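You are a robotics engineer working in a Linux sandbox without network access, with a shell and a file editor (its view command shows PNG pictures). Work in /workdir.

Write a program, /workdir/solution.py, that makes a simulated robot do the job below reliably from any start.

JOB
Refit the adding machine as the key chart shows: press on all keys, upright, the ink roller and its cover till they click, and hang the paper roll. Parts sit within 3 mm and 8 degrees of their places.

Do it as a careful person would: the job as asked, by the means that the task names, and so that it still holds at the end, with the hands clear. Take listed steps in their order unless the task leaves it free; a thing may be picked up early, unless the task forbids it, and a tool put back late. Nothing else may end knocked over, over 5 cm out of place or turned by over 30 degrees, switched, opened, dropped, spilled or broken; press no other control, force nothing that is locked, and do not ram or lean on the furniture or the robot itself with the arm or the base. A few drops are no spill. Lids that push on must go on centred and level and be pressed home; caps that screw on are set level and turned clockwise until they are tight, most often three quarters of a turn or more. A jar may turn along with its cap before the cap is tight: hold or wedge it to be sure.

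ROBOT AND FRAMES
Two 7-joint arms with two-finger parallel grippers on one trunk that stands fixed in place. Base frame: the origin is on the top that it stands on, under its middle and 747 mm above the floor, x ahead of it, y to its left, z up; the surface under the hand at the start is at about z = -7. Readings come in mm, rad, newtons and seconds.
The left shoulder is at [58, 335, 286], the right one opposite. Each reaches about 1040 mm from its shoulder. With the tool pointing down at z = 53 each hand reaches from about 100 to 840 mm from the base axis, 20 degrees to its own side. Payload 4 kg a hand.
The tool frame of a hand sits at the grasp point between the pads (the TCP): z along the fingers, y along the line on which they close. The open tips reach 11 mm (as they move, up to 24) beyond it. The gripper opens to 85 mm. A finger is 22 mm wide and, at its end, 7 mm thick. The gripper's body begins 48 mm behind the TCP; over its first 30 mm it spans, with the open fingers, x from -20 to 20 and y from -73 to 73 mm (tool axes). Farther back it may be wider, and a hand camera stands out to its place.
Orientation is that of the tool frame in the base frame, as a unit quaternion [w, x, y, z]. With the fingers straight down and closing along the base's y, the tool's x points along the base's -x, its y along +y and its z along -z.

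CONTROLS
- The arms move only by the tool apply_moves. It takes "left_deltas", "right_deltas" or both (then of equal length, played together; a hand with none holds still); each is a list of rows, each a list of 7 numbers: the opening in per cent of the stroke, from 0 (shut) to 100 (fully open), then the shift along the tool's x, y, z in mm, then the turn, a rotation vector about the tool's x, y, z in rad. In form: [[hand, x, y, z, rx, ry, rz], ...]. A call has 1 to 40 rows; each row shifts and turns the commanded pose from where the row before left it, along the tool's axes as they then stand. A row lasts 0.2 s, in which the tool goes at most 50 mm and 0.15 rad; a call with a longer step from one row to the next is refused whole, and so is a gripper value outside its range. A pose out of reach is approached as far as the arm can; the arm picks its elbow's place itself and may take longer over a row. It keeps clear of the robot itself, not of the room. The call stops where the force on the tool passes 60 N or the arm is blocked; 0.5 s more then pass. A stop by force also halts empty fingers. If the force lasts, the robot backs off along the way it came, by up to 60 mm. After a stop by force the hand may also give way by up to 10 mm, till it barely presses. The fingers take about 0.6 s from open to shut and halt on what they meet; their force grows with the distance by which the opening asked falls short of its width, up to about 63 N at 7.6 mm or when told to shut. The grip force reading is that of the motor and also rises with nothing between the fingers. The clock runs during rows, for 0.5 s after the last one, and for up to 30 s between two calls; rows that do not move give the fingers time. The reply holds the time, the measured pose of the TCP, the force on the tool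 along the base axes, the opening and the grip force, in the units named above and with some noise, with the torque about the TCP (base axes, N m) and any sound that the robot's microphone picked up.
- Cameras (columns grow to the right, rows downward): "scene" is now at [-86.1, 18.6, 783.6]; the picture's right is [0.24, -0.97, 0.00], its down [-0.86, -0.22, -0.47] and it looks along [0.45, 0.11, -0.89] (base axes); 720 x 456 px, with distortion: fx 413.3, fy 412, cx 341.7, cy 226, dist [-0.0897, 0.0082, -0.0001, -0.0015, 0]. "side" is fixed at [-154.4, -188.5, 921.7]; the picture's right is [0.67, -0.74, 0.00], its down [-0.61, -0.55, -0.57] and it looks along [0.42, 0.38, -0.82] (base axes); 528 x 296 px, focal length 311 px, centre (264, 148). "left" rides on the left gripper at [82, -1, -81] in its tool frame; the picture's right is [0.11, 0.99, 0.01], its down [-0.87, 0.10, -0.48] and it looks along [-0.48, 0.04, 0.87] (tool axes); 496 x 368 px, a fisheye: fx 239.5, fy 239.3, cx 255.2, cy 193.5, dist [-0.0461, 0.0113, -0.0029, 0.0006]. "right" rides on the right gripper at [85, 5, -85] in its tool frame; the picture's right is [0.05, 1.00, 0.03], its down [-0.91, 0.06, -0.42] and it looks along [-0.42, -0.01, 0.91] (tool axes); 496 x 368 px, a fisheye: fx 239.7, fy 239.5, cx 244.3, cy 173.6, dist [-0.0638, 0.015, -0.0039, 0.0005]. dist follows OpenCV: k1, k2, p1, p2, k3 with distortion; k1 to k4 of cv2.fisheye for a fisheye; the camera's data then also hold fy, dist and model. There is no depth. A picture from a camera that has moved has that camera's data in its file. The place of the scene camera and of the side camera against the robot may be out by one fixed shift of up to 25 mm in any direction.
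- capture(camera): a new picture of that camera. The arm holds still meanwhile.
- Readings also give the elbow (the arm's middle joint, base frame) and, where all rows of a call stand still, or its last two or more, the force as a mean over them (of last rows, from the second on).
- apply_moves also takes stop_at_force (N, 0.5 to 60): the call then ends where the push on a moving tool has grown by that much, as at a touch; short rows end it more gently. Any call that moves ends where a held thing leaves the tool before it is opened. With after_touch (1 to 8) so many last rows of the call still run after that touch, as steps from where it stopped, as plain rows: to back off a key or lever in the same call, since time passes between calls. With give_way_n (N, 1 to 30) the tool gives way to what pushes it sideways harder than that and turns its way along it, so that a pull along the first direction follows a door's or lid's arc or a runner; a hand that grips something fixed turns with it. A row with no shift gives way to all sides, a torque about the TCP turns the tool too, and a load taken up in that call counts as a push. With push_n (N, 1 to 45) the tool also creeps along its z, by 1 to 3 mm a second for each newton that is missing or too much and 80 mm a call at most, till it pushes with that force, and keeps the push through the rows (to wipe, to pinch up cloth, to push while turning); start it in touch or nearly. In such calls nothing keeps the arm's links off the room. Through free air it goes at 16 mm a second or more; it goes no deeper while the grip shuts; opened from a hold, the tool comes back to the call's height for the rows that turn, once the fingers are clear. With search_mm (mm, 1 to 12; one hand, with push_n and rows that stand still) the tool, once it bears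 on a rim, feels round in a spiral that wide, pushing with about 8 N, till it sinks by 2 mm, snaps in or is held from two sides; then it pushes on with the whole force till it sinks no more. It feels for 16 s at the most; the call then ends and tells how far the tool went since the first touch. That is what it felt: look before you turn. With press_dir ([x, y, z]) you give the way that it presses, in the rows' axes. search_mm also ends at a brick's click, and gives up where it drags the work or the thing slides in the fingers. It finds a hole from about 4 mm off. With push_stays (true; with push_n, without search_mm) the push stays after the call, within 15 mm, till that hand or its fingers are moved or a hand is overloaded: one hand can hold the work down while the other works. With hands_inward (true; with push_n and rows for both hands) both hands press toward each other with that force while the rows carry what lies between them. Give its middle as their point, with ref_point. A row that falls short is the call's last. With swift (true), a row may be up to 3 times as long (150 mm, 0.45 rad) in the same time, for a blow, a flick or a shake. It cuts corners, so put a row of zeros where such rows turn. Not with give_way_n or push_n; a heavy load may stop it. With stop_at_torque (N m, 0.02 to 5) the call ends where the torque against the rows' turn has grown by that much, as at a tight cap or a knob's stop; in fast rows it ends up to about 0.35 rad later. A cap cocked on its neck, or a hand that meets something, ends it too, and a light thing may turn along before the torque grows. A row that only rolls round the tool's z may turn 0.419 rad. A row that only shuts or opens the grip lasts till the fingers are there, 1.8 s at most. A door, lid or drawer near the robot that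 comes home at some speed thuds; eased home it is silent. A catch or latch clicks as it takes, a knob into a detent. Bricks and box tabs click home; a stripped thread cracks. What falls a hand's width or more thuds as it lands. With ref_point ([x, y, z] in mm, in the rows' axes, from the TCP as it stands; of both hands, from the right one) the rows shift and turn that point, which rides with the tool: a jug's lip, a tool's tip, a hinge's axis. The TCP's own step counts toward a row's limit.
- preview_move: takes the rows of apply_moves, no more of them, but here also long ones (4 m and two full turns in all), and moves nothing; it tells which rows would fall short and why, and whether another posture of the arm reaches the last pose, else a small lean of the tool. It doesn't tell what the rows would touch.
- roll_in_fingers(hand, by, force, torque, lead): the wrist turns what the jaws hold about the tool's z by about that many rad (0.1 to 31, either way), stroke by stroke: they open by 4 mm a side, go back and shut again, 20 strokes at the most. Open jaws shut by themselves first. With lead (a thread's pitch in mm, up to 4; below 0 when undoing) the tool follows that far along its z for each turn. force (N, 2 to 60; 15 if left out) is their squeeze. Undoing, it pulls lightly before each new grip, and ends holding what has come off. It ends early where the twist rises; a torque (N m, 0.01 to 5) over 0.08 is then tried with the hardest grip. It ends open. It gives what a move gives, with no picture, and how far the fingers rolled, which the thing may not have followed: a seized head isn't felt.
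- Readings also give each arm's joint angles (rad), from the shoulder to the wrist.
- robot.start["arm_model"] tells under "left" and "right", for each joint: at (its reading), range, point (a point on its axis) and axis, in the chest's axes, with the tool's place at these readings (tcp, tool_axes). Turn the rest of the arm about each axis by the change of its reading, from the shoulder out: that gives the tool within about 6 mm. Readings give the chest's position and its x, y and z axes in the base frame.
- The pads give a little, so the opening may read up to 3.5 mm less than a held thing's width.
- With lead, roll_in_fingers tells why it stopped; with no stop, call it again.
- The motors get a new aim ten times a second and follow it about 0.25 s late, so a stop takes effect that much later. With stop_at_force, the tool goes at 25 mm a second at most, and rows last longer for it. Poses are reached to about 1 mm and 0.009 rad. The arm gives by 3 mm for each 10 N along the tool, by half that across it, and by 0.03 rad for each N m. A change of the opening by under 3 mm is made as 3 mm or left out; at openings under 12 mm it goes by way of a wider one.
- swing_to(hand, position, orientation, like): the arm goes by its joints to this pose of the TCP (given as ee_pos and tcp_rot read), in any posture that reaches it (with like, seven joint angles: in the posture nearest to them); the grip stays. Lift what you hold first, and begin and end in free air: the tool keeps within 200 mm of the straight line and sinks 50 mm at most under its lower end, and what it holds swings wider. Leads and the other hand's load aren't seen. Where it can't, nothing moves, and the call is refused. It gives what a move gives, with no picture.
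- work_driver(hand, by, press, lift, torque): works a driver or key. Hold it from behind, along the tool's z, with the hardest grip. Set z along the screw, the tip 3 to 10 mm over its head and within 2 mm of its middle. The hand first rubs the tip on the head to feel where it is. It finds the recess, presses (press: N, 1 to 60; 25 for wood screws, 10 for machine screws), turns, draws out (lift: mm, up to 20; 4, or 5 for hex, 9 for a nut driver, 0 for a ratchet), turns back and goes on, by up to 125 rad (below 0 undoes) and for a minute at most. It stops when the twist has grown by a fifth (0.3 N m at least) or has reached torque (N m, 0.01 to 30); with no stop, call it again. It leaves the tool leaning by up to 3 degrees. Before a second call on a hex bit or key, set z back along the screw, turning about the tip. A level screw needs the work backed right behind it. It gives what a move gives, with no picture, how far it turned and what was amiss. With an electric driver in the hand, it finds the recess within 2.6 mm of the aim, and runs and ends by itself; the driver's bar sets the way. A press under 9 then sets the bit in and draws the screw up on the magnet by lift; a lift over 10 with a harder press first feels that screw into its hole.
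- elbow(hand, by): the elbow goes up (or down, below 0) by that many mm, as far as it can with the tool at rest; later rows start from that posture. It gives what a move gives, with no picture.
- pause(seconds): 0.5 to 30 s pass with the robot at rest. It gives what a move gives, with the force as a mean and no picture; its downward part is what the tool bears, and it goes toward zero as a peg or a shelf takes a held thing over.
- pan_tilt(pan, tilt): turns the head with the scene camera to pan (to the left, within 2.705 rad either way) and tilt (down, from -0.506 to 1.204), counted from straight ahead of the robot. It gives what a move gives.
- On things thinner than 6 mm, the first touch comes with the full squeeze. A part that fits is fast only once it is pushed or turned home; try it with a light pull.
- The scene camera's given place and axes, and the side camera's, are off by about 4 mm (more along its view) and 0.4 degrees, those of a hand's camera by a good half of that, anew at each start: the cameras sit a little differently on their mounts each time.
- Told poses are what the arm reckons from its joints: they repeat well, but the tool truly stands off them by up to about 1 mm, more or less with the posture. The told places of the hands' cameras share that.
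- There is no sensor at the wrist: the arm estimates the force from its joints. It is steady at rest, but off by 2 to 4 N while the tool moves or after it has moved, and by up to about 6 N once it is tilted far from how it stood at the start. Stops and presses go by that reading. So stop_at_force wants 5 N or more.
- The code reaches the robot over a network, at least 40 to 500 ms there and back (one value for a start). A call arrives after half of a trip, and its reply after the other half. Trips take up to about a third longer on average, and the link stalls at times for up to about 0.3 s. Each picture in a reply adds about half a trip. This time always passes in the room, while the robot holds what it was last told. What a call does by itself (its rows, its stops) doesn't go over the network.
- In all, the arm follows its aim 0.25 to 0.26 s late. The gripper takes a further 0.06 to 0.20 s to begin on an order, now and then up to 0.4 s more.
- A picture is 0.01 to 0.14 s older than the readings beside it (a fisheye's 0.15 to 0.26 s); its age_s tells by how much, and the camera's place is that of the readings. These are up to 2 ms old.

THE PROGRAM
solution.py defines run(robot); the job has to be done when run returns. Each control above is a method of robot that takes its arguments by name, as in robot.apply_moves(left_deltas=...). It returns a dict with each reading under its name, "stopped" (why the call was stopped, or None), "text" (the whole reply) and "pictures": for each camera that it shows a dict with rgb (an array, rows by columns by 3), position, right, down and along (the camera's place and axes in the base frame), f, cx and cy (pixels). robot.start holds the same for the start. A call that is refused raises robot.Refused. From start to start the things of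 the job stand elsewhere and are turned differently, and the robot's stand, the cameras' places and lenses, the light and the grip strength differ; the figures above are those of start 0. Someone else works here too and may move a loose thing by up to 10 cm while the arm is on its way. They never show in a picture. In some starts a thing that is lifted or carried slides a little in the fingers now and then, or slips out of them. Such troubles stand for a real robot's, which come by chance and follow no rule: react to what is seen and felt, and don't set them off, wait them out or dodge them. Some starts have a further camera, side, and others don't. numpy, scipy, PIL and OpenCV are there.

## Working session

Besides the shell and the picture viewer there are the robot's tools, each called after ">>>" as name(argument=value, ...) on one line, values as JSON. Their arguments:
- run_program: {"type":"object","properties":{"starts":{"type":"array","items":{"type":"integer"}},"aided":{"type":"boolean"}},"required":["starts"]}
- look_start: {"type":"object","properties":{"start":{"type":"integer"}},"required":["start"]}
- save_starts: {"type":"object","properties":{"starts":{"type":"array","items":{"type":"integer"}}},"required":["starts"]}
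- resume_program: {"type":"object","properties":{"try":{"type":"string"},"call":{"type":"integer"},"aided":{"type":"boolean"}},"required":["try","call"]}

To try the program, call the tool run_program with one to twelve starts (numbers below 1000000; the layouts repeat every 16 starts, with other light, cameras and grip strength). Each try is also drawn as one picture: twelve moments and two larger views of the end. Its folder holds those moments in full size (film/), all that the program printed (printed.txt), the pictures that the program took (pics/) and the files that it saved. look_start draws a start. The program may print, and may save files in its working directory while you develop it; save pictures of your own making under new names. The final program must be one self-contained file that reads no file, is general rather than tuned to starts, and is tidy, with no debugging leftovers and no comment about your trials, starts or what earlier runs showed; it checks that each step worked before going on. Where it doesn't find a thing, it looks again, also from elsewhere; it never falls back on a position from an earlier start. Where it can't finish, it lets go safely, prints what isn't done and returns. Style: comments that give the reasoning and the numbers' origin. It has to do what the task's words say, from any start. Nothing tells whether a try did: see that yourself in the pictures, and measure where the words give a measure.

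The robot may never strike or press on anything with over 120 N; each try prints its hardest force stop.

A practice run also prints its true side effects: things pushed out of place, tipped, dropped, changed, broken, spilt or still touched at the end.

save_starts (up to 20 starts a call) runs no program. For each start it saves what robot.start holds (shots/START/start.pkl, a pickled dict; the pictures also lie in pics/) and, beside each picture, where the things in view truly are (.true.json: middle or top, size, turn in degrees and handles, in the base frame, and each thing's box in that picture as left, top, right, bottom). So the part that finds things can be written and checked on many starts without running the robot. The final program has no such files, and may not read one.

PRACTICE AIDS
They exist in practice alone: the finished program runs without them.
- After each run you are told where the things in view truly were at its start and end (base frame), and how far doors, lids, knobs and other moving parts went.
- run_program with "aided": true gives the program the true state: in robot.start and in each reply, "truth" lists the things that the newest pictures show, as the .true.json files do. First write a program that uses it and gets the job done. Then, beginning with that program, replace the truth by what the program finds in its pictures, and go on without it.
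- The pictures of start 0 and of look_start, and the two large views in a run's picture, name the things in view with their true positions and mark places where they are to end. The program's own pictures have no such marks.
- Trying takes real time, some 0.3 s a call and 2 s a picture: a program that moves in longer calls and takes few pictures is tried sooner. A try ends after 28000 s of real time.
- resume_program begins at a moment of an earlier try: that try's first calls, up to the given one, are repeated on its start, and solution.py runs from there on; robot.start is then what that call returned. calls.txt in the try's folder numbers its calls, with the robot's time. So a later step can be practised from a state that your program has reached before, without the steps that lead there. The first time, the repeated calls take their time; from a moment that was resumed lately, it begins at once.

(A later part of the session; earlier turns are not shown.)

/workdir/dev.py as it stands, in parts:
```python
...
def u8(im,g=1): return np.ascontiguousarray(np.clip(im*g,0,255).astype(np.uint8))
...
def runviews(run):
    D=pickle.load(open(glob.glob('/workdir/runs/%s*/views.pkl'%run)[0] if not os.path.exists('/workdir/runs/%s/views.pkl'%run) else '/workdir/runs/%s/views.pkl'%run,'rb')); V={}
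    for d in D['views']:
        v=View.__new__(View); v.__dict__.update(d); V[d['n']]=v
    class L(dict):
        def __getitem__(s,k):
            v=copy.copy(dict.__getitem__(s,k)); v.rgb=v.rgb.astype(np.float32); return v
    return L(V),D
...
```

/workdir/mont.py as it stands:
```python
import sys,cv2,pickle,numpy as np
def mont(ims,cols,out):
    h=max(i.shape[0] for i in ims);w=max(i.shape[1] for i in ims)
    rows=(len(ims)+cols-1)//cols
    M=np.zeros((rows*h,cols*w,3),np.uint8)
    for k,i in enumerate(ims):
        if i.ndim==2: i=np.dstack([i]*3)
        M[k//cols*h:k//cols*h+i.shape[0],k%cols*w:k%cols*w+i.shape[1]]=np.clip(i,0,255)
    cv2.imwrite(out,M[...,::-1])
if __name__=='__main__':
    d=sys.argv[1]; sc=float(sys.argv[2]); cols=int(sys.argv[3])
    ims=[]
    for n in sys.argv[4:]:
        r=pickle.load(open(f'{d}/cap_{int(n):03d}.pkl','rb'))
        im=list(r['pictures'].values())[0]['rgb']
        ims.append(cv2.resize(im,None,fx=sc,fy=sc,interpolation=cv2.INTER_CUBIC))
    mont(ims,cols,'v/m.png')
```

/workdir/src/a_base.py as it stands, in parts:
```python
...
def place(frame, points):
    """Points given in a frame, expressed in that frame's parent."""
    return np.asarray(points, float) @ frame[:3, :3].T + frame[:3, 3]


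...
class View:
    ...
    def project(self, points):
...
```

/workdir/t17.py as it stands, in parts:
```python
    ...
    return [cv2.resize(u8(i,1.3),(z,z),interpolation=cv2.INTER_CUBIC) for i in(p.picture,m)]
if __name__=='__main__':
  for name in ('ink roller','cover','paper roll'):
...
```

View /workdir/v/m.png

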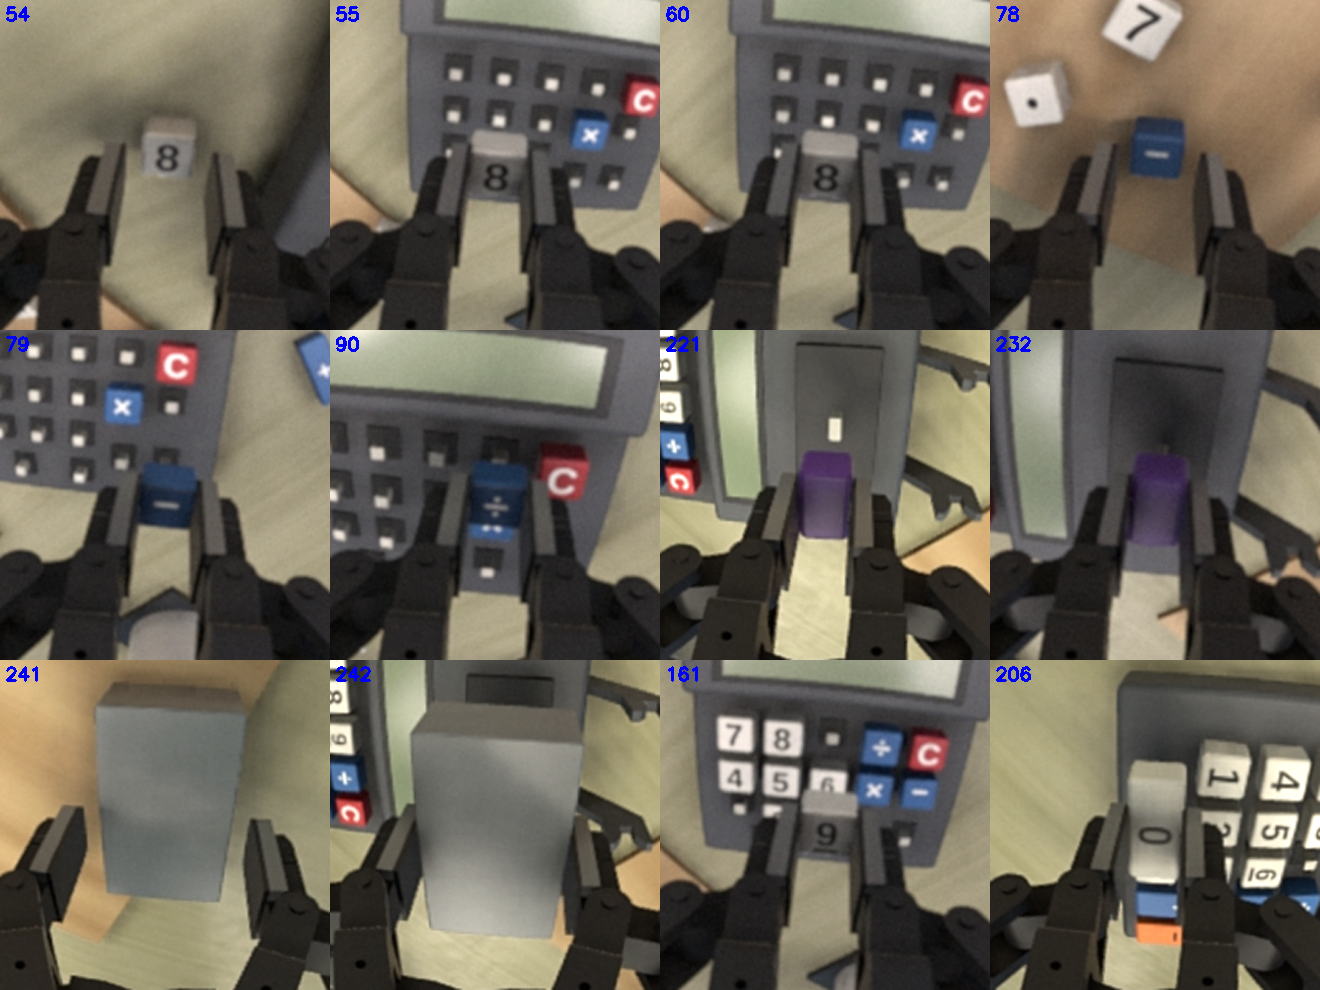

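```bash
cd /workdir && grep -E "^[0-9]+ c" runs/008_start2/log.txt | grep -vE "STOP.*force on|at grasp|track|aim|survey" | cut -c1-135 | sed 's/clock:.*//; s/stopped in row.*force.*//'
```

```text
6 c3 p2    swing [0.192, 0.031, 0.246, 1.593, -0.009, 1.517, 2.616] [0.613, 0.29, -0.157, 1.534, 0.045, 1.323, 2.365] None
18 c8 p3 overview 0.62 0.91 [326. 104.   0.]
39 c20 p9 calibrated right [329.26  99.21  -6.27] -90.67 248.08 [-2.19 -2.82  1.37] [0.08 0.03] 0.12 4 [(76, 92), (76, 92)]
88 c38 p16    swing [-0.084, -0.106, 0.377, 1.876, 0.038, 1.367, 0.756] [0.216, 0.044, -0.152, 1.58, 0.007, 1.518, 2.429] None
112 c51 p22 calibrated left [328.66  99.49  -6.53] -90.86 247.90 [-1.29  3.55  3.5 ] [0.12 0.05] 0.12 4 [(78, 92), (75, 92)]
154 c74 p31 seen clear 0.97 [161.44 269.71  14.  ] 102.29 tilt 0.00 [[1.184], [1.301]]
154 c75 p31 grasp 8.37 17.65 26.65 False [ -0.61 127.7   21.58   0.41   0.44  -0.74]
166 c82 p32   gap 17.60 17.65 22.90 [ 0.1 -1.3  0.2]
175 c88 p33 set down clear [-0.2   0.21 -0.22] [201.    59.     7.41] [-0.1 -1.2  0.5]
184 c94 p35 seen clear 0.97 [200.46  59.54  13.33] 79.29 tilt 0.00 [[1.226], [1.365]]
184 c94 p35 grasp 0.74 17.65 26.65 True [ -1.09 304.85  26.07  -0.     0.     0.9 ]
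196 c102 p36   gap 17.60 17.65 20.50 [-0.6 -1.4 -0.8]
203 c105 p37   hold [-0.13 -0.   -0.51] 1.73 0.97 0.97 17.60
205 c107 p38   hold [-0.04  0.   -0.72] 0.73 0.96 0.96 17.60
213 c113 p38   landed True [ 0.34 -0.   -0.71] [ 0.5 -1.7  0.6] 0 17.60
220 c118 p38   press 15 [ 0.26 -0.2  -0.28] [ 0.3 -1.2  0.9] 0 
222 c119 p38   press 28 [ 0.16  0.1  -1.48] [ 0.3 -1.3  1.6] 1 
231 c126 p40 seen divide 0.96 [156.02 410.22  14.04] 68.97 tilt 0.00 [[1.02, 1.049, 1.079], [1.091, 1.173, 1.177]]
231 c127 p40 grasp 8.45 17.65 26.65 False [  0.61 132.33  21.92   0.5    0.34  -0.97]
240 c131 p41 SETBACK the divide has been moved [174.3 402.9  30.8] 26.70 
254 c140 p44 seen equals 0.93 [373.25 291.19  20.  ] 78.58 tilt 0.00 [[1.138, 1.179], [1.116]]
254 c140 p44 grasp 0.64 17.65 26.65 True [ -0.12 315.84  33.04  -0.    -0.    -0.08]
264 c147 p45   gap 18.10 17.65 22.00 [-0.2 -0.8  0.3]
271 c150 p46   hold [-0.89  0.    0.71] -0.02 0.63 0.65 17.60
273 c152 p47   hold [-0.47 -0.    0.02] -1.38 0.58 0.56 17.60
281 c157 p47   landed True [ 0.48 -0.3  -1.27] [ 0.7 -1.8 -0.7] 0 17.60
288 c162 p47   press 15 [ 0.25 -0.6  -0.3 ] [ 0.2 -1.6  1.3] 0 
290 c163 p47   press 28 [-0.05 -0.5  -1.7 ] [ 0.1 -0.7  2.8] 1 
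297 c168 p49 seen point 0.98 [446.92 326.92  21.21] 74.15 tilt 0.00 [[0.932, 0.942, 0.942], [0.979, 0.979, 1.0]]
297 c168 p49 grasp 0.86 17.65 26.65 True [ -0.01 387.13  34.17  -0.    -0.    -0.27]
306 c172 p50 SETBACK the point has been moved [447.  327.3  44.7] 26.70 
319 c180 p53 seen 2 0.96 [281.04 270.61  21.21] 179.77 tilt 0.00 [[0.978], [1.027]]
319 c180 p53 grasp 6.84 17.65 26.65 False [ -0.29 230.64  32.43   0.24   0.07  -1.29]
330 c188 p54   gap 17.60 17.65 22.20 [ 1.1 -0.7 -0.9]
342 c196 p56 set down 2 [ 0.06 -0.36 -0.82] [331.   -21.     7.63] [ 0.9 -1.4  0.3]
352 c204 p58 seen times 0.97 [195.03 338.66  13.41] 33.01 tilt 0.00 [[1.046, 1.095, 1.096], [1.139, 1.254, 1.274]]
352 c205 p58 grasp 7.79 17.65 26.65 False [  0.1  144.61  23.    -0.21   0.4    0.48]
371 c216 p59   gap 17.60 17.65 22.40 [-0.3 -2.7  2.2]
380 c222 p60 set down times [ 1.22 -0.05  7.29] [331.   379.     7.63] [ 0.5 -1.4  0.5]
389 c228 p62 seen times 0.96 [331.47 379.23  20.85] 32.63 tilt 0.00 [[1.146, 1.195, 1.2], [1.215, 1.309, 1.315]]
389 c228 p62 grasp 0.63 17.65 26.65 True [  0.18 276.1   33.81   0.    -0.    -1.18]
399 c235 p63   gap 17.60 17.65 22.20 [ 0.3 -1.8  1.3]
405 c238 p64   hold [-0.36  0.    1.9 ] 1.60 0.81 0.95 17.60
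407 c240 p65   hold [-0.45 -0.    2.12] 1.88 0.79 0.94 17.60
407 c240 p65 SETBACK the times slid in the fingers [308.8  75.2  76. ] 17.60 
416 c246 p66 set down times [ 0.15 -0.34  1.7 ] [281.   -21.     7.15] [-0.7 -1.5 -0.4]
426 c254 p68 seen 1 0.96 [151.46 317.94  14.23] -146.61 tilt 0.00 [[0.947], [0.987]]
426 c255 p68 grasp 8.34 17.65 26.65 False [ -0.23 101.75  21.55   0.41   0.44  -0.76]
437 c262 p69   gap 17.60 17.65 22.40 [ 0.9 -2.1 -0.3]
447 c268 p70 set down 1 [-0.23 -0.9   0.14] [151.    39.     7.15] [ 1.5 -1.5 -0.5]
456 c274 p72 seen 1 0.96 [151.19  38.83  13.52] -146.46 tilt 0.00 [[1.032], [1.082]]
456 c274 p72 grasp 0.97 17.65 26.65 True [ -1.27 305.18  26.    -0.    -0.     1.85]
472 c284 p73   gap 17.60 17.65 22.20 [ 0.4 -1.5  1.7]
477 c287 p74   hold [ 0.42  0.   -1.5 ] -0.20 0.87 0.88 17.60
479 c289 p75   hold [ 0.2  -0.   -1.21] 1.77 0.86 0.88 17.60
487 c295 p75   landed True [ 0.05 -0.15 -0.39] [ 0.3 -1.2  1.2] 0 17.60
493 c300 p75   press 15 [ 0.65 -0.46 -0.59] [ 0.  -1.1  0.7] 1 
499 c305 p77 seen 4 0.94 [330.69 306.81  21.52] -146.33 tilt 0.00 [[0.987], [1.021]]
499 c305 p77 grasp 0.74 17.65 26.65 True [ -0.09 271.88  34.16   0.    -0.     2.24]
512 c315 p78   gap 18.10 17.65 22.90 [ 0.  -0.8  0.3]
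524 c319 p79   hold [-1.08  0.    0.89] 2.43 0.78 0.78 17.60
526 c321 p80   hold [-0.61  0.   -0.  ] 1.36 0.79 0.79 17.60
534 c327 p80   landed True [ 0.01 -0.23  0.02] [-0.5 -1.   1.3] 0 17.60
542 c333 p80   press 15 [ 0.32  0.07 -0.34] [-0.4 -2.2 -0.2] 1 
549 c338 p82 seen 0 0.96 [387.4  442.28  21.45] 39.08 tilt 0.00 [[1.013, 1.013], [1.025, 1.025]]
549 c338 p82 grasp 0.77 17.65 26.65 True [  0.33 346.3   33.95   0.    -0.    -2.79]
564 c349 p83   gap 17.60 17.65 22.60 [-0.3 -1.5  0. ]
573 c352 p84   hold [ 0.47  0.   -1.45] 1.46 0.83 0.84 17.60
575 c354 p85   hold [ 0.57 -0.   -1.58] 0.74 0.81 0.82 17.60
583 c360 p85   landed True [-0.3   0.18  2.44] [ 0.2 -0.7  1.2] 0 17.60
590 c365 p85   press 15 [ 0.2   0.46 -0.01] [ 1.  -0.6  1.8] 0 
592 c366 p85   press 28 [ 0.5  -0.04 -1.11] [ 0.7 -1.6  2. ] 1 
599 c371 p87 seen 8 0.96 [462.3  239.32  20.72] 157.60 tilt 0.00 [[0.985, 1.008], [0.994, 1.034]]
599 c371 p87 grasp 0.64 17.65 26.65 True [ -0.22 412.59  33.38   0.     0.     1.4 ]
609 c378 p88   gap 17.60 17.65 22.20 [ 0.6 -2.3  0. ]
619 c381 p89   hold [-0.31  0.   -0.78] 2.85 0.75 0.79 17.60
621 c383 p90   hold [ 0.19 -0.   -3.02] -4.42 0.73 0.57 17.60
621 c383 p90 SETBACK the 8 slid in the fingers [330.7 121.9  76.6] 17.60 
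630 c389 p91 set down 8 [ 0.05  0.08 -1.26] [331.   219.     7.28] [ 1.1 -1.3 -0.1]
638 c395 p93 seen 8 0.96 [330.71 219.1   14.2 ] -66.88 tilt 0.00 [[1.021, 1.062], [1.009, 1.071]]
638 c395 p93 grasp 0.85 17.65 26.65 True [ -0.39 292.73  26.81  -0.     0.    -2.35]
648 c402 p94   gap 17.60 17.65 22.20 [ 1.  -1.   0.2]
651 c405 p95   hold [ 0.28  0.   -0.37] 4.08 0.80 0.80 17.60
653 c407 p96   hold [ 0.98 -0.   -3.57] -4.13 0.77 0.36 17.60
653 c407 p96 SETBACK the 8 slid in the fingers [331.3 120.1  76.9] 17.60 
658 c409 p96    HEARD thud
658 c409 p96    STOP stopped in row 12 (left hand): the held thing left the tool; the commanded pose is now the measured one
658 c409 p96 END real 556 cpu 67 q3 0.94 elbow y 457.00 missing ['2', '3', '5', '6', '7', '8', '9', 'point', 'plus', 'minus', 'times', 
```

```bash
cd /workdir && cat > t30.py <<'EOF'
from dev import *
def crop(V,n,r=100,z=330,at=(0,0,24)):
    v=V[n]; c=v.project(place(v.tool,at)).astype(int)
    im=np.pad(u8(v.rgb,1.25),((r,r),(r,r),(0,0)))[c[1]:c[1]+2*r,c[0]:c[0]+2*r]
    im=cv2.resize(im,(z,z),interpolation=cv2.INTER_CUBIC); cv2.putText(im,str(n),(5,20),0,.6,(0,0,255),2); return im
if __name__=='__main__':
    V,D=runviews(sys.argv[1]); r=int(sys.argv[2])
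    mont([crop(V,int(n),r,300) for n in sys.argv[3:]],4,'v/m.png')
EOF
python t30.py 008_start2 70 41 50 63 64 65 37 94 95 96 89 90 74; tail -5 runs/008_start2/calls.txt | cut -c1-400
```

```text
405 651.9 s capture
406 653.8 s apply_moves
407 653.9 s capture
408 655.5 s apply_moves
409 658.6 s apply_moves
```

View /workdir/v/m.png

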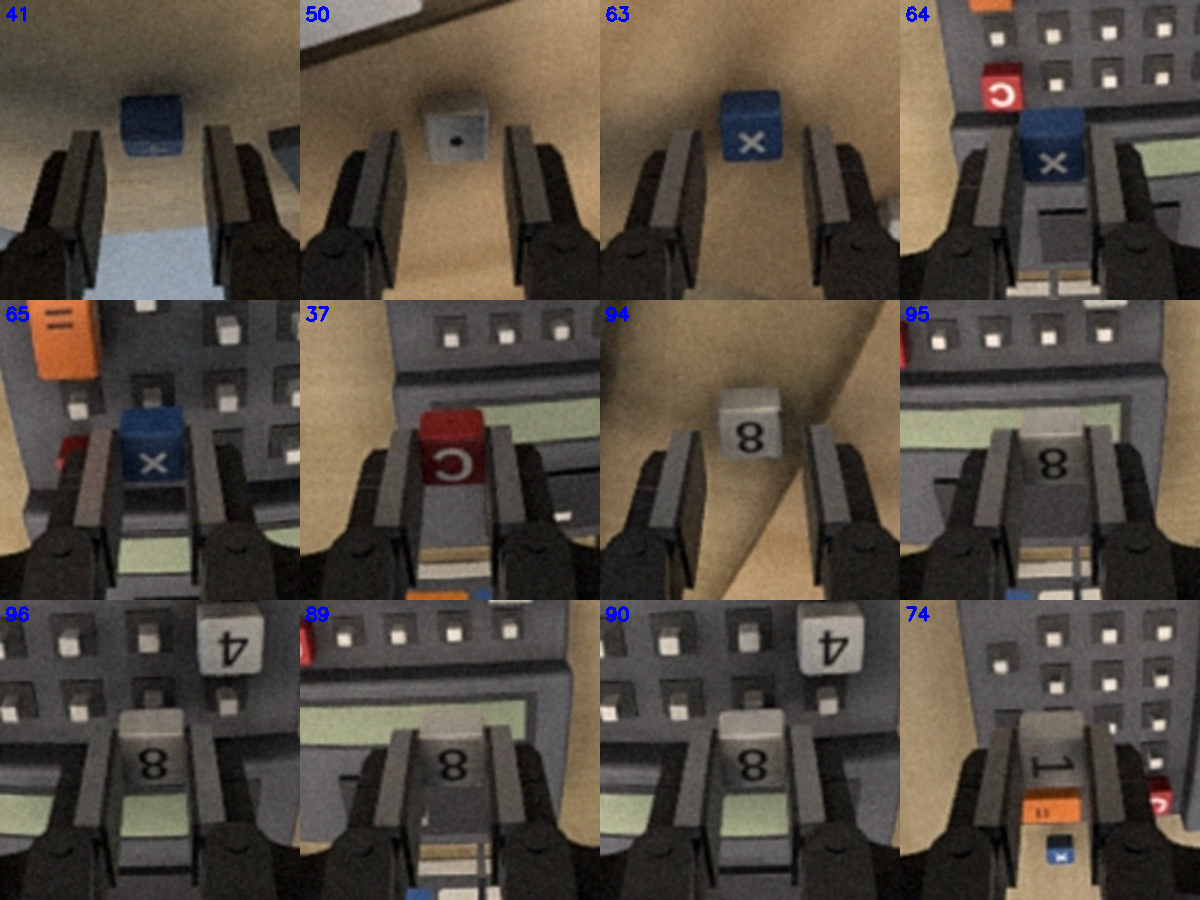

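```bash
cd /workdir && cat src/c_edges.py src/h_desk.py; sed -n 1,110p src/d_machine.py
```

```text
# ----------------------------------------------------------------------------
# Edges: known shapes are laid over a picture and drawn to the edges found there
# ----------------------------------------------------------------------------
FINGER_WIDTH, FINGER_THICKNESS = 22.0, 6.6
BRIGHTER, DARKER = np.ones(3) / 3, -np.ones(3) / 3   # how a shape differs from its surroundings


def tip_reach(gap):
    """How far the fingertips end beyond the TCP. They swing on 57 mm links: 10.5 mm open, 23.7 at a key's width."""
    return math.sqrt(57.15 ** 2 - (gap / 2 - 5.7) ** 2) - 33.3


class Box:
    """A box round the origin of its frame, with edges rounded by a radius."""

    def __init__(self, frame, size, radius=0.0):
        self.frame, self.half, self.radius = frame, np.asarray(size, float) / 2, radius

    def grown(self, margin):
        return Box(self.frame, 2 * (self.half + margin))

    def corners(self):
        return place(self.frame, self.half * list(itertools.product((-1, 1), repeat=3)))

    def distance(self, points):
        """Signed distance of points from the surface, below 0 inside."""
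        excess = np.abs(place(inverse(self.frame), points)) - self.half
        return norm(np.maximum(excess, 0)) + np.minimum(excess.max(-1), 0)

    def hides(self, eye, points):
        """Whether the box lies between the eye and each point."""
        back = inverse(self.frame)
        start = place(back, eye)
        way = place(back, points) - start + 1e-9
        low, high = (-self.half - start) / way, (self.half - start) / way
        enter, leave = np.minimum(low, high).max(-1), np.maximum(low, high).min(-1)
        return (enter < leave) & (enter < 1) & (leave > 0)

    def outline(self, eye, spacing, foot=True):
        """Points on the silhouette seen from the eye, and its outward normals there."""
        eye = place(inverse(self.frame), eye)
        core = self.half - self.radius
        points, normals = [np.zeros((0, 3))], [np.zeros((0, 3))]
        for along, (i, j) in enumerate([(1, 2), (0, 2), (0, 1)]):
            for a, b in itertools.product((-1, 1), repeat=2):
                # An edge is on the silhouette where just one of its two faces looks at the eye.
                if (a * eye[i] > self.half[i]) == (b * eye[j] > self.half[j]) or (j == 2 and b < 0 and not foot):
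                    continue
                count = max(2, round(2 * core[along] / spacing))
                edge = np.zeros((count, 3))
                edge[:, along] = core[along] * ((2 * np.arange(count) + 1) / count - 1) * 0.9
                edge[:, i], edge[:, j] = a * core[i], b * core[j]
                normal = unit(np.cross(np.eye(3)[along], edge[0] - eye))
                normal *= np.sign(a * normal[i] + b * normal[j])
                points.append(edge + self.radius * normal)
                normals.append(np.tile(normal, (count, 1)))
        return place(self.frame, np.vstack(points)), np.vstack(normals) @ self.frame[:3, :3].T

    def rim(self, eye, spacing):
        """Points round the top face, and the normals that lead away from it in the picture."""
        eye = place(inverse(self.frame), eye)
        # On a rounded edge the shade changes most half way round the rounding.
        half = self.half - self.radius * (1 - math.sqrt(0.5))
        points, normals = [], []
        for (along, across), sign in itertools.product([(0, 1), (1, 0)], (-1, 1)):
            count = max(2, round(2 * half[along] / spacing))
            edge = np.tile(half * [sign, sign, 1], (count, 1))
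            edge[:, along] = (half[along] - 1.2) * ((2 * np.arange(count) + 1) / count - 1)
            normal = unit(np.cross(np.eye(3)[along], edge[0] - eye))
            points.append(edge)
            normals.append(np.tile(normal * np.sign(sign * normal[across]), (count, 1)))
        return place(self.frame, np.vstack(points)), np.vstack(normals) @ self.frame[:3, :3].T


def spanning(frame, xs, ys, zs):
    """The box between two values along each axis of a frame."""
    ends = np.array([xs, ys, zs], float)
    return Box(frame @ pose(ends.mean(1)), np.ptp(ends, axis=1))


def hand_boxes(tool, gap):
    """Each finger's tip, pad, link and knuckle, and the gripper's body."""
    tip, boxes = tip_reach(gap), []
    for side in (-1, 1):
        pad = side * gap / 2
        boxes += [spanning(tool, (-11, 11), (pad, pad + side * FINGER_THICKNESS), (tip - 5, tip)),
                  spanning(tool, (-11, 11), (pad, pad + side * 13), (tip - 38, tip - 5)),
                  spanning(tool, (-19, 19), (pad, pad + side * 27), (tip - 54, tip - 38)),
                  spanning(tool, (-20, 20), (side * min(gap / 2, 25), side * (58 + gap / 5.6)), (-48, tip - 54))]
    return boxes + [spanning(tool, (-24, 24), (-73, 73), (-78, -48))]


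def visible(view, points, blockers=()):
    """Which points are inside the picture and not hidden by the hand or the given boxes."""
    pixels = view.project(points)
    rows, columns = view.rgb.shape[:2]
    seen = np.all((pixels > 3) & (pixels < [columns - 4, rows - 4]), -1)
    if view.fisheye:
        seen &= norm(pixels - view.centre) < 235    # the lens draws a circle of about 245 px
    if view.tool is not None:
        blockers = [*blockers, *(box.grown(1.0) for box in hand_boxes(view.tool, view.gap))]
    for box in blockers:
        seen &= ~box.hides(view.eye, points)
    return seen


class Edges:
    """Edges found in one view. Each is a plane through the camera on which a point of the model has to lie."""

    def __init__(self, view, frame, scale, shapes, reach):
        """shapes: (points, outward normals, colour weights, least contrast) in the base frame."""
        points, normals = np.vstack([s[0] for s in shapes]), np.vstack([s[1] for s in shapes])
        colours = np.vstack([np.broadcast_to(s[2], s[0].shape) for s in shapes])
        least = np.concatenate([np.full(len(s[0]), s[3]) for s in shapes])
        self.view, self.sought = view, len(points)
        if not len(points):
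            self.points, self.planes, self.offsets = points, points, np.zeros(0)
            return
        step = 0.2
        offsets = np.arange(-reach - 3 * step, reach + 3.5 * step, step)
        along = np.cross(normals, unit(points - view.eye))
        lines = points[:, None] + normals[:, None] * offsets[None, :, None]
        colour = np.mean([view.sample(lines + k * along[:, None]) for k in (-0.6, 0, 0.6)], 0)
        slope = -gaussian_filter1d(np.einsum("ijk,ik->ij", colour, colours), 1.5, order=1, axis=1, mode="nearest") / step
        peak = slope[:, 3:-3].argmax(1) + 3
        before, at, after = (slope[np.arange(len(peak)), peak + k] for k in (-1, 0, 1))
        found = (at > least) & (at >= before) & (at >= after)
        offset = offsets[peak] + step * (after - before) / (2 * np.maximum(2 * at - before - after, 1e-6))
        planes = unit(np.cross(points + normals * offset[:, None] - view.eye, along))
        self.offsets = offset[found]
        self.points = place(inverse(frame), points[found]) / scale
        self.planes = planes[found] @ view.camera[:3, :3]

    def misfit(self, frame, scale=1.0, camera=None):
        relative = inverse(self.view.camera if camera is None else camera) @ frame
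        return np.sum(place(relative, self.points * scale) * self.planes, 1)

    def agreeing(self, frame, scale=1.0):
        return int(np.sum(np.abs(self.misfit(frame, scale)) < 0.6))


def nudged(frame, change):
    """A frame shifted by change[:3] and turned about its origin by change[3:], both in its parent's axes."""
    return pose(frame[:3, 3] + change[:3], turn(change[3:6]) @ frame[:3, :3])


def solve(misfit, spreads, tolerance):
    """The changes that make a misfit least. Each is expected within its spread; outliers count for little."""
    spreads = np.asarray(spreads, float)
    values = np.zeros(len(spreads))
    start = misfit(values)
    slopes = np.column_stack([(misfit(spreads * 1e-3 * e) - start) / 1e-3 for e in np.eye(len(spreads))])
    for index in range(12):
        errors = misfit(values * spreads)
        width = tolerance * max(1.0, 3.0 - 0.4 * index)
        weighted = slopes.T / (1 + (errors / width) ** 2) ** 2 / tolerance ** 2
        values -= np.linalg.solve(weighted @ slopes + np.eye(len(values)), weighted @ errors + values)
    return values * spreads


# ----------------------------------------------------------------------------
# The desk, and how much room a hand has on it
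# ----------------------------------------------------------------------------
@functools.lru_cache(maxsize=None)
def hand_points(gap):
    """Points all over a hand, in its tool frame, and the distance that each should keep from things."""
    tool = np.eye(4)
    boxes = hand_boxes(tool, gap) + [spanning(tool, (-40, 40), (-42, 42), (-330, -78)),      # wrist
                                     spanning(tool, (40, 108), (-25, 25), (-125, -72))]      # camera
    points = []
    for box in boxes:
        counts = np.clip(np.ceil(box.half / 2), 2, 6).astype(int)
        lattice = np.array(list(itertools.product(*(np.linspace(-1, 1, count) for count in counts))))
        points.append(place(box.frame, lattice[np.abs(lattice).max(1) == 1] * box.half))
    points = np.vstack(points)
    return points, np.clip((tip_reach(gap) - points[:, 2] - 20) / 8, 0, 12)


def disc(cells):
    return cv2.getStructuringElement(cv2.MORPH_ELLIPSE, (cells, cells))


class Desk:
    """What stands on the desk: the machine, the chart, the robot's own feet, and a map of everything else."""
    STEP, HEIGHT = 2.0, 12.0        # the map's cells, and its plane, which cuts through the keys
    UNSEEN, TAKEN, BARE = range(3)

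    def __init__(self, machine, chart, arms):
        self.machine, self.chart = machine, chart
        self.grid = plane_grid(pose([330, 50, 0]), 400, 800, self.STEP)     # all that the hands can reach
        self.cells = np.full(self.grid.shape[:2], self.UNSEEN, np.uint8)
        self.warmth = np.zeros(self.grid.shape[:2], np.float32)
        self.seen_from = np.full(self.grid.shape[:2], np.inf)
        base = np.eye(4)
        self.feet = [pose(arm.shoulder * [1, 1, 0]) for arm in arms]
        self.robot = [spanning(base, (-100, 75), (-55, 55), (-20, 110)),        # the head's mast and its foot
                      spanning(base, (-100, 50), (-35, 35), (0, 900))]
        self.robot += [spanning(foot, (-42, 42), (-42, 42), (-20, 350)) for foot in self.feet]
        self.walls = []

    @property
    def level(self):
        return self.machine.frame[2, 3]

    def solids(self):
        """The boxes of all that is known to stand in a hand's or a camera's way."""
        boxes = [self.machine.shape(name) for name in ("deck", "hump", "plinth", "forks")]
        return boxes + [self.chart.shades()[0][0].grown(4), *self.robot]

    def index(self, points):
        offset = (np.asarray(points)[..., :2] - self.grid[0, 0, :2]) / self.STEP
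        return np.array([-offset[..., 1], offset[..., 0]])

    def note(self, view, blockers=()):
        """Enters a view in the map, wherever it looks down about as steeply as the best view before it."""
        away = norm((self.grid - view.eye)[..., :2])
        cells = np.argwhere(away < np.minimum(self.seen_from + 30, 1.6 * (view.eye[2] - self.level)))
        window = tuple(slice(low, high + 1) for low, high in zip(cells.min(0), cells.max(0)))
        grid = self.grid[window] + Z * (self.level + self.HEIGHT)
        colours, wood = view.sample(grid), paints(view, grid)["wood"]
        new = np.zeros_like(wood)
        new[tuple((cells - cells.min(0)).T)] = True
        new &= wood | (colours[..., 0] < 245)       # overexposed wood looks white
        new[new] = visible(view, grid[new], [*self.solids(), *blockers])
        self.cells[window][new] = np.where(wood[new], self.BARE, self.TAKEN)
        self.warmth[window][new] = (hues(colours[new]) - view.tints[0])[:, 0]
        self.seen_from[window][new] = away[window][new]

    def find_walls(self):
        """Follows the desk's left and right edges. A wall may stand beyond either."""
        large = cv2.morphologyEx(np.uint8(self.cells == self.TAKEN), cv2.MORPH_OPEN, disc(21))
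        edge = self.grid[(self.cells == self.BARE) & (cv2.dilate(large, disc(3)) > 0)]
        bare = self.grid[::5, ::5][self.cells[::5, ::5] == self.BARE]
        self.walls = []
        for side in (-1, 1):
            best = (60, None)       # an edge has to show for 120 mm
            for angle in (90 * side + np.arange(-20, 21)) * DEG:
                outward = turn(Z * angle)
                counts = np.convolve(np.histogram(edge @ outward[:, 0], np.arange(400, 900, 2))[0], np.ones(5), "same")
                distance = 401 + 2 * counts.argmax()
                if counts.max() > best[0] and np.mean(bare @ outward[:, 0] > distance + 10) < 0.003:
                    best = (counts.max(), spanning(pose(rotation=outward), (distance, 2000), (-2000, 2000), (0, 2000)))
            self.walls += [best[1]] if best[1] else []

    def distances(self, mask):
        """How far each cell lies outside a mask, below 0 inside it."""
        mask = np.uint8(mask)
        return self.STEP * (cv2.distanceTransform(1 - mask, cv2.DIST_L2, 5) - cv2.distanceTransform(mask, cv2.DIST_L2, 5))

    def relief(self, spared=None, eye=None):
        """Heights and distance maps of the things on the map, leaving out what a box covered as seen from an eye.

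        Small things are no higher than a key on a board (25 mm), large ones no higher than the roll (60 mm).
        """
        taken = cv2.morphologyEx(np.uint8(self.cells == self.TAKEN), cv2.MORPH_CLOSE, disc(3)) > 0
        if spared:
            points = self.grid[taken] + Z * (self.level + self.HEIGHT)
            taken[taken] = ~(spared.hides(eye, points) | spared.hides(spared.frame[:3, 3] + 2000 * Z, points))
        small = cv2.morphologyEx(np.uint8(taken), cv2.MORPH_OPEN, disc(3))
        large = small.copy()
        for foot in self.feet:      # the arms stand on flat plates
            large[np.abs(self.grid - foot[:3, 3]).max(-1) < 75] = 0
        large = cv2.morphologyEx(large, cv2.MORPH_OPEN, disc(21))
        large = cv2.dilate(large, disc(9)) & small      # gives the corners back
        return [(25, self.distances(small)), (60, self.distances(large))]

    def room(self, tool, gap, relief=(), boxes=()):
        """How far a hand stays from everything."""
        points, keep = hand_points(round(gap))
        points = place(tool, points)
        heights = points[:, 2] - self.level
        distances = [box.distance(points) for box in (*self.solids(), *self.walls, *boxes)]
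        for height, spread in relief:
            aside = map_coordinates(spread, self.index(points), order=1, mode="nearest")
            distances.append(np.maximum(aside, heights - height))
        return np.min(np.array(distances) - keep)

    def free_spots(self, radius):
        """Places with nothing but even, bare wood within a radius."""
        bare = self.cells == self.BARE
        warmth = cv2.medianBlur(self.warmth, 5)
        edges = cv2.morphologyEx(warmth, cv2.MORPH_GRADIENT, disc(5)) > 0.09       # where a board ends
        free = self.distances(~bare | edges) > radius
        return self.grid[::5, ::5][free[::5, ::5]] + Z * self.level


# ----------------------------------------------------------------------------
# The adding machine
# ----------------------------------------------------------------------------
# Its shape at scale 1, triangulated with the hand cameras. The frame lies on the table under the
# middle stem of the top row, x to the user's right and y toward the display. The machine and all
# its parts share one scale, which is measured along with the pose.
PITCH = 25.0
STEM_TOP = 40.3
# Column and row of each stem; the long keys span two cells.
STEMS = [(c, r) for r in range(3) for c in range(5) if r < 2 or c < 3] + [(3, 2.5), (4, 2.5), (0.5, 3), (2, 3)]
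# Boxes as: y of the middle, height of the top, size, rounding.
SHAPES = {
    "deck": (17.0, 29.0, (159.7, 223.7, 29.0), 3.0),
    "hump": (77.5, 45.1, (159.7, 114.8, 45.1), 3.0),
    "display": (43.0, 47.3, (112.2, 22.3, 1.0), 0.0),
    "plinth": (96.0, 51.4, (78.0, 42.0, 6.3), 0.0),
    "peg": (96.0, 60.4, (12.1, 6.1, 9.0), 0.0),
    "forks": (159.5, 82.0, (72.0, 28.0, 50.0), 0.0),
}


class Machine:
    """Where the machine stands, how large it is, and which parts are on it."""
    MIDDLE, EXTENT = Z * STEM_TOP, 280     # of the area that a sketch of it covers

    def __init__(self, frame, scale):
        self.frame, self.scale = frame, scale
        self.fitted = {}        # part: its pose in the machine's frame

    def box(self, x, y, top, size, radius=0.0):
        middle = self.scale * np.array([x, y, top - size[2] / 2])
        return Box(self.frame @ pose(middle), self.scale * np.array(size), self.scale * radius)

    def shape(self, name):
        return self.box(0, *SHAPES[name])

    def stem(self, cell):
        return self.box((cell[0] - 2) * PITCH, -cell[1] * PITCH, STEM_TOP, (6.0, 6.0, 10.0))

    def part_boxes(self):
        return [part.box(self.frame @ seat) for part, seat in self.fitted.items()]

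    def shades(self):
        """The boxes that make up the machine, from the bottom up, with the grey levels that they show."""
        body = [(self.shape(name), level) for name, level in
                (("deck", 65), ("hump", 65), ("display", 130), ("plinth", 45), ("peg", 150))]
        plates = [(self.box((c - 2) * PITCH, -r * PITCH, 31.0, (13.0, 13.0, 2.0)), 40) for c, r in STEMS]
        stems = [(self.box((c - 2) * PITCH, -r * PITCH, STEM_TOP, (6.0, 6.0, 2.0)), 170) for c, r in STEMS]
        return body + plates + stems + [(box, 150) for box in self.part_boxes()]

    def edges(self, view, reach, blockers=()):
        """The machine's edges in a view: the pale stems, peg and display, and the dark body against the table."""
        deck, hump = self.shape("deck"), self.shape("hump")
        pale = [self.stem(cell).rim(view.eye, 3) for cell in STEMS]
        pale += [self.shape("display").rim(view.eye, 6), self.shape("peg").rim(view.eye, 3)]
        points, normals = (np.vstack(both) for both in zip(*pale))
        blockers = [*blockers, *self.part_boxes()]
        seen = visible(view, points, [hump, *blockers])
        shapes = [(points[seen], normals[seen], BRIGHTER, 12)]
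        for body in (deck, hump):
            points, normals = body.outline(view.eye, 6, foot=False)
            seen = visible(view, points + 2 * normals, [deck, hump, *blockers])
            seen &= visible(view, points - 2 * normals, blockers)
            shapes.append((points[seen], normals[seen], DARKER, 10))
        return Edges(view, self.frame, self.scale, shapes, reach)

    def tints(self, views):
        """The hues that a camera gives to the white stems, and the warmth above theirs from which a thing is wood."""
        stems = np.array([self.stem(cell).frame[:3, 3] + Z * 5 * self.scale for cell in STEMS])
        desk = place(self.frame, self.scale * np.array([[x, y, 0] for x in (-105, 105) for y in range(-120, 130, 5)]))
        body = [self.shape("deck"), self.shape("hump")]
        white, wood = (np.vstack([hues(view.sample(points[None])[0])[visible(view, points, body)] for view in views])
                       for points in (stems, desk))
        white = np.median(white, 0)
        return white, np.clip((np.percentile(wood[:, 0], 30) - white[0]) / 2, 0.05, 0.12)

    def track(self, view, blockers=(), reaches=(2.5, 1.5, 1.0), rescale=0.0, rise=0.5):
        """Draws the pose to one view. Returns how many edges then agree, and how many were sought."""
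        for reach in reaches:
            edges = self.edges(view, reach, blockers)
            change = solve(lambda c: edges.misfit(nudged(self.frame, c), self.scale + c[6]),
                           [5, 5, rise, 0, 0, 0.1, rescale], reach / 3)
            self.frame, self.scale = nudged(self.frame, change), self.scale + change[6]
        return edges.agreeing(self.frame, self.scale), edges.sought


def brightness(rgb):
    return np.log(np.maximum(rgb.max(-1), 0) + 20).astype(np.float32)


def band(image, fine, coarse):
    return cv2.GaussianBlur(image, (0, 0), fine) - cv2.GaussianBlur(image, (0, 0), coarse)


def sketch(boxes, eye, centre, size, step):
    """Boxes in flat grey levels, as the eye sees them on a level plane round a centre."""
    canvas = np.full((3 * size, 3 * size), 130, np.float32)
    for box, level in boxes:
        corners = box.corners()
        flat = eye + (corners - eye) * ((centre[2] - eye[2]) / (corners[:, 2:] - eye[2])) - centre
        pixels = flat[:, :2] * [3 / step, -3 / step] + (3 * size - 1) / 2
        cv2.fillConvexPoly(canvas, cv2.convexHull(np.round(pixels).astype(np.int32)), level)
    return cv2.resize(canvas, (size, size), interpolation=cv2.INTER_AREA)[..., None]


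def spot(model, view, around, span, headings, scales, step):
    """Slides sketches of the machine or the chart over a view. Returns the best correlation and its model."""
    size, side = int(model.EXTENT / step), int((model.EXTENT + 2 * span) / step)
```

```bash
cd /workdir && sed -n 1,60p src/f_parts.py | cut -c1-170
```

```text
# ----------------------------------------------------------------------------
# The parts and their legends
# ----------------------------------------------------------------------------
# Pen strokes traced from close pictures of the caps, in mm from a cap's middle: lines (x, y, x, y) and
# arcs (x, y, radius x, radius y, from, to in degrees). The signs stand above the middle, and the
# 8 has the smaller loop on top, which tells which way up those keys go.
STROKES = {
    "0": [(0, 0, 2.9, 5.1, 0, 360)],
    "1": [(-2.6, 3.8, 0.1, 5.1), (0.4, 5.1, 0.4, -4.6), (-2.7, -4.9, 3.2, -4.9)],
    "2": [(-0.1, 2.9, 2.8, 2.3, -20, 165), (2.2, 1.1, -2.7, -3.4), (-3.3, -4.9, 3, -4.9)],
    "3": [(-0.2, 2.9, 2.8, 2.2, -55, 165), (-0.2, -2.4, 3, 2.5, -165, 95)],
    "4": [(1.9, 5.1, 1.9, -5.2), (0.9, 5, -3.3, -0.9), (-3.8, -2.6, 3.6, -2.6)],
    "5": [(2.3, 5.1, -2.2, 5.1), (-2.6, 5, -2.9, 0.3), (-0.3, -2, 3.2, 3, -150, 135)],
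    "6": [(0, -0.7, 2.4, 2.4, 0, 360), (0.1, 2, 2.6, 3.3, 50, 210), (-3.3, -6, 3.3, -6)],
    "7": [(-3.1, 5, 3, 5), (2.5, 3.5, 0.2, -0.4), (-0.3, -1.5, -1.2, -5.2)],
    "8": [(0, 2.8, 2.7, 2.5, 0, 360), (0, -2.4, 3, 2.7, 0, 360)],
    "9": [(-0.2, 2.7, 2.4, 2.4, 0, 360), (-0.3, -0.1, 2.7, 3.2, -130, 30), (-3.3, -6, 3.3, -6)],
    "point": [(0, 0, 0.6, 0.8, 0, 360)],
    "plus": [(-3.3, 0.7, 3.3, 0.7), (0, 4.1, 0, -2.7)],
    "minus": [(-3.3, 2.3, 3.3, 2.3)],
    "times": [(-2.9, 3.6, 2.9, -2.2), (2.9, 3.6, -2.9, -2.2)],
    "divide": [(-3.3, 0.7, 3.3, 0.7), (0, 3.6, 0, 4.1), (0, -2.2, 0, -2.7)],
    "equals": [(-3.3, 3.3, 3.3, 3.3), (-3.3, -1.1, 3.3, -1.1)],
    "clear": [(0.2, 0.2, 4.6, 5.1, 35, 325)],
}
CELLS_SPANNED = {"0": (2, 1), "plus": (1, 2), "equals": (1, 2)}
# Where each paint lies from white among the hues (see hues): direction and its play in degrees, and the
# least and most distance. The boards have orange's direction, but stay within 0.8 of white.
PAINTS = {"white": (0, 180, 0, 0.1), "grey": (198, 50, 0.06, 0.32), "blue": (203, 22, 0.33, 3),
          "red": (47, 13, 0.4, 3), "orange": (24, 9, 0.88, 3), "purple": (138, 25, 0.2, 3)}
PAINT_OF = {"plus": "blue", "minus": "blue", "times": "blue", "divide": "blue", "clear": "red",
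            "equals": "orange", "ink roller": "purple", "cover": "grey"}


class Glyph:
    """A legend, drawn at ten pixels a mm."""

    def __init__(self, name, scale):
        self.scale, self.blurred = scale, {}
        self.sign = 1 if PAINT_OF.get(name) in ("blue", "red") else -1      # pale ink, or dark
        self.drawing = np.zeros((241, 241), np.float32)
        pen = (152, 122) if name in "689" else (166, 134)       # its half axes, in sixteenths of a pixel
        for x, y, a, b, *span in STROKES[name]:
            if span:
                angles = np.linspace(*span, 90) * DEG
                path = np.column_stack([x + a * np.cos(angles), y + b * np.sin(angles)])
            else:
                path = np.linspace((x, y), (a, b), 40)
            for spot in np.round(path * [160, -160] + 16 * 120).astype(int).tolist():
                cv2.ellipse(self.drawing, spot, pen, 0, 0, 360, 1.0, -1, shift=4)

    def ink(self, spots, blur):
        """How much ink lies at some spots of the cap, seen with a blur."""
        blur = round(blur, 1)
        if blur not in self.blurred:
            self.blurred[blur] = cv2.GaussianBlur(self.drawing, (0, 0), 10 * blur)
        x, y = np.moveaxis(10 * spots / self.scale, -1, 0)
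        return map_coordinates(self.blurred[blur], [120 - y, 120 + x], order=1)
```

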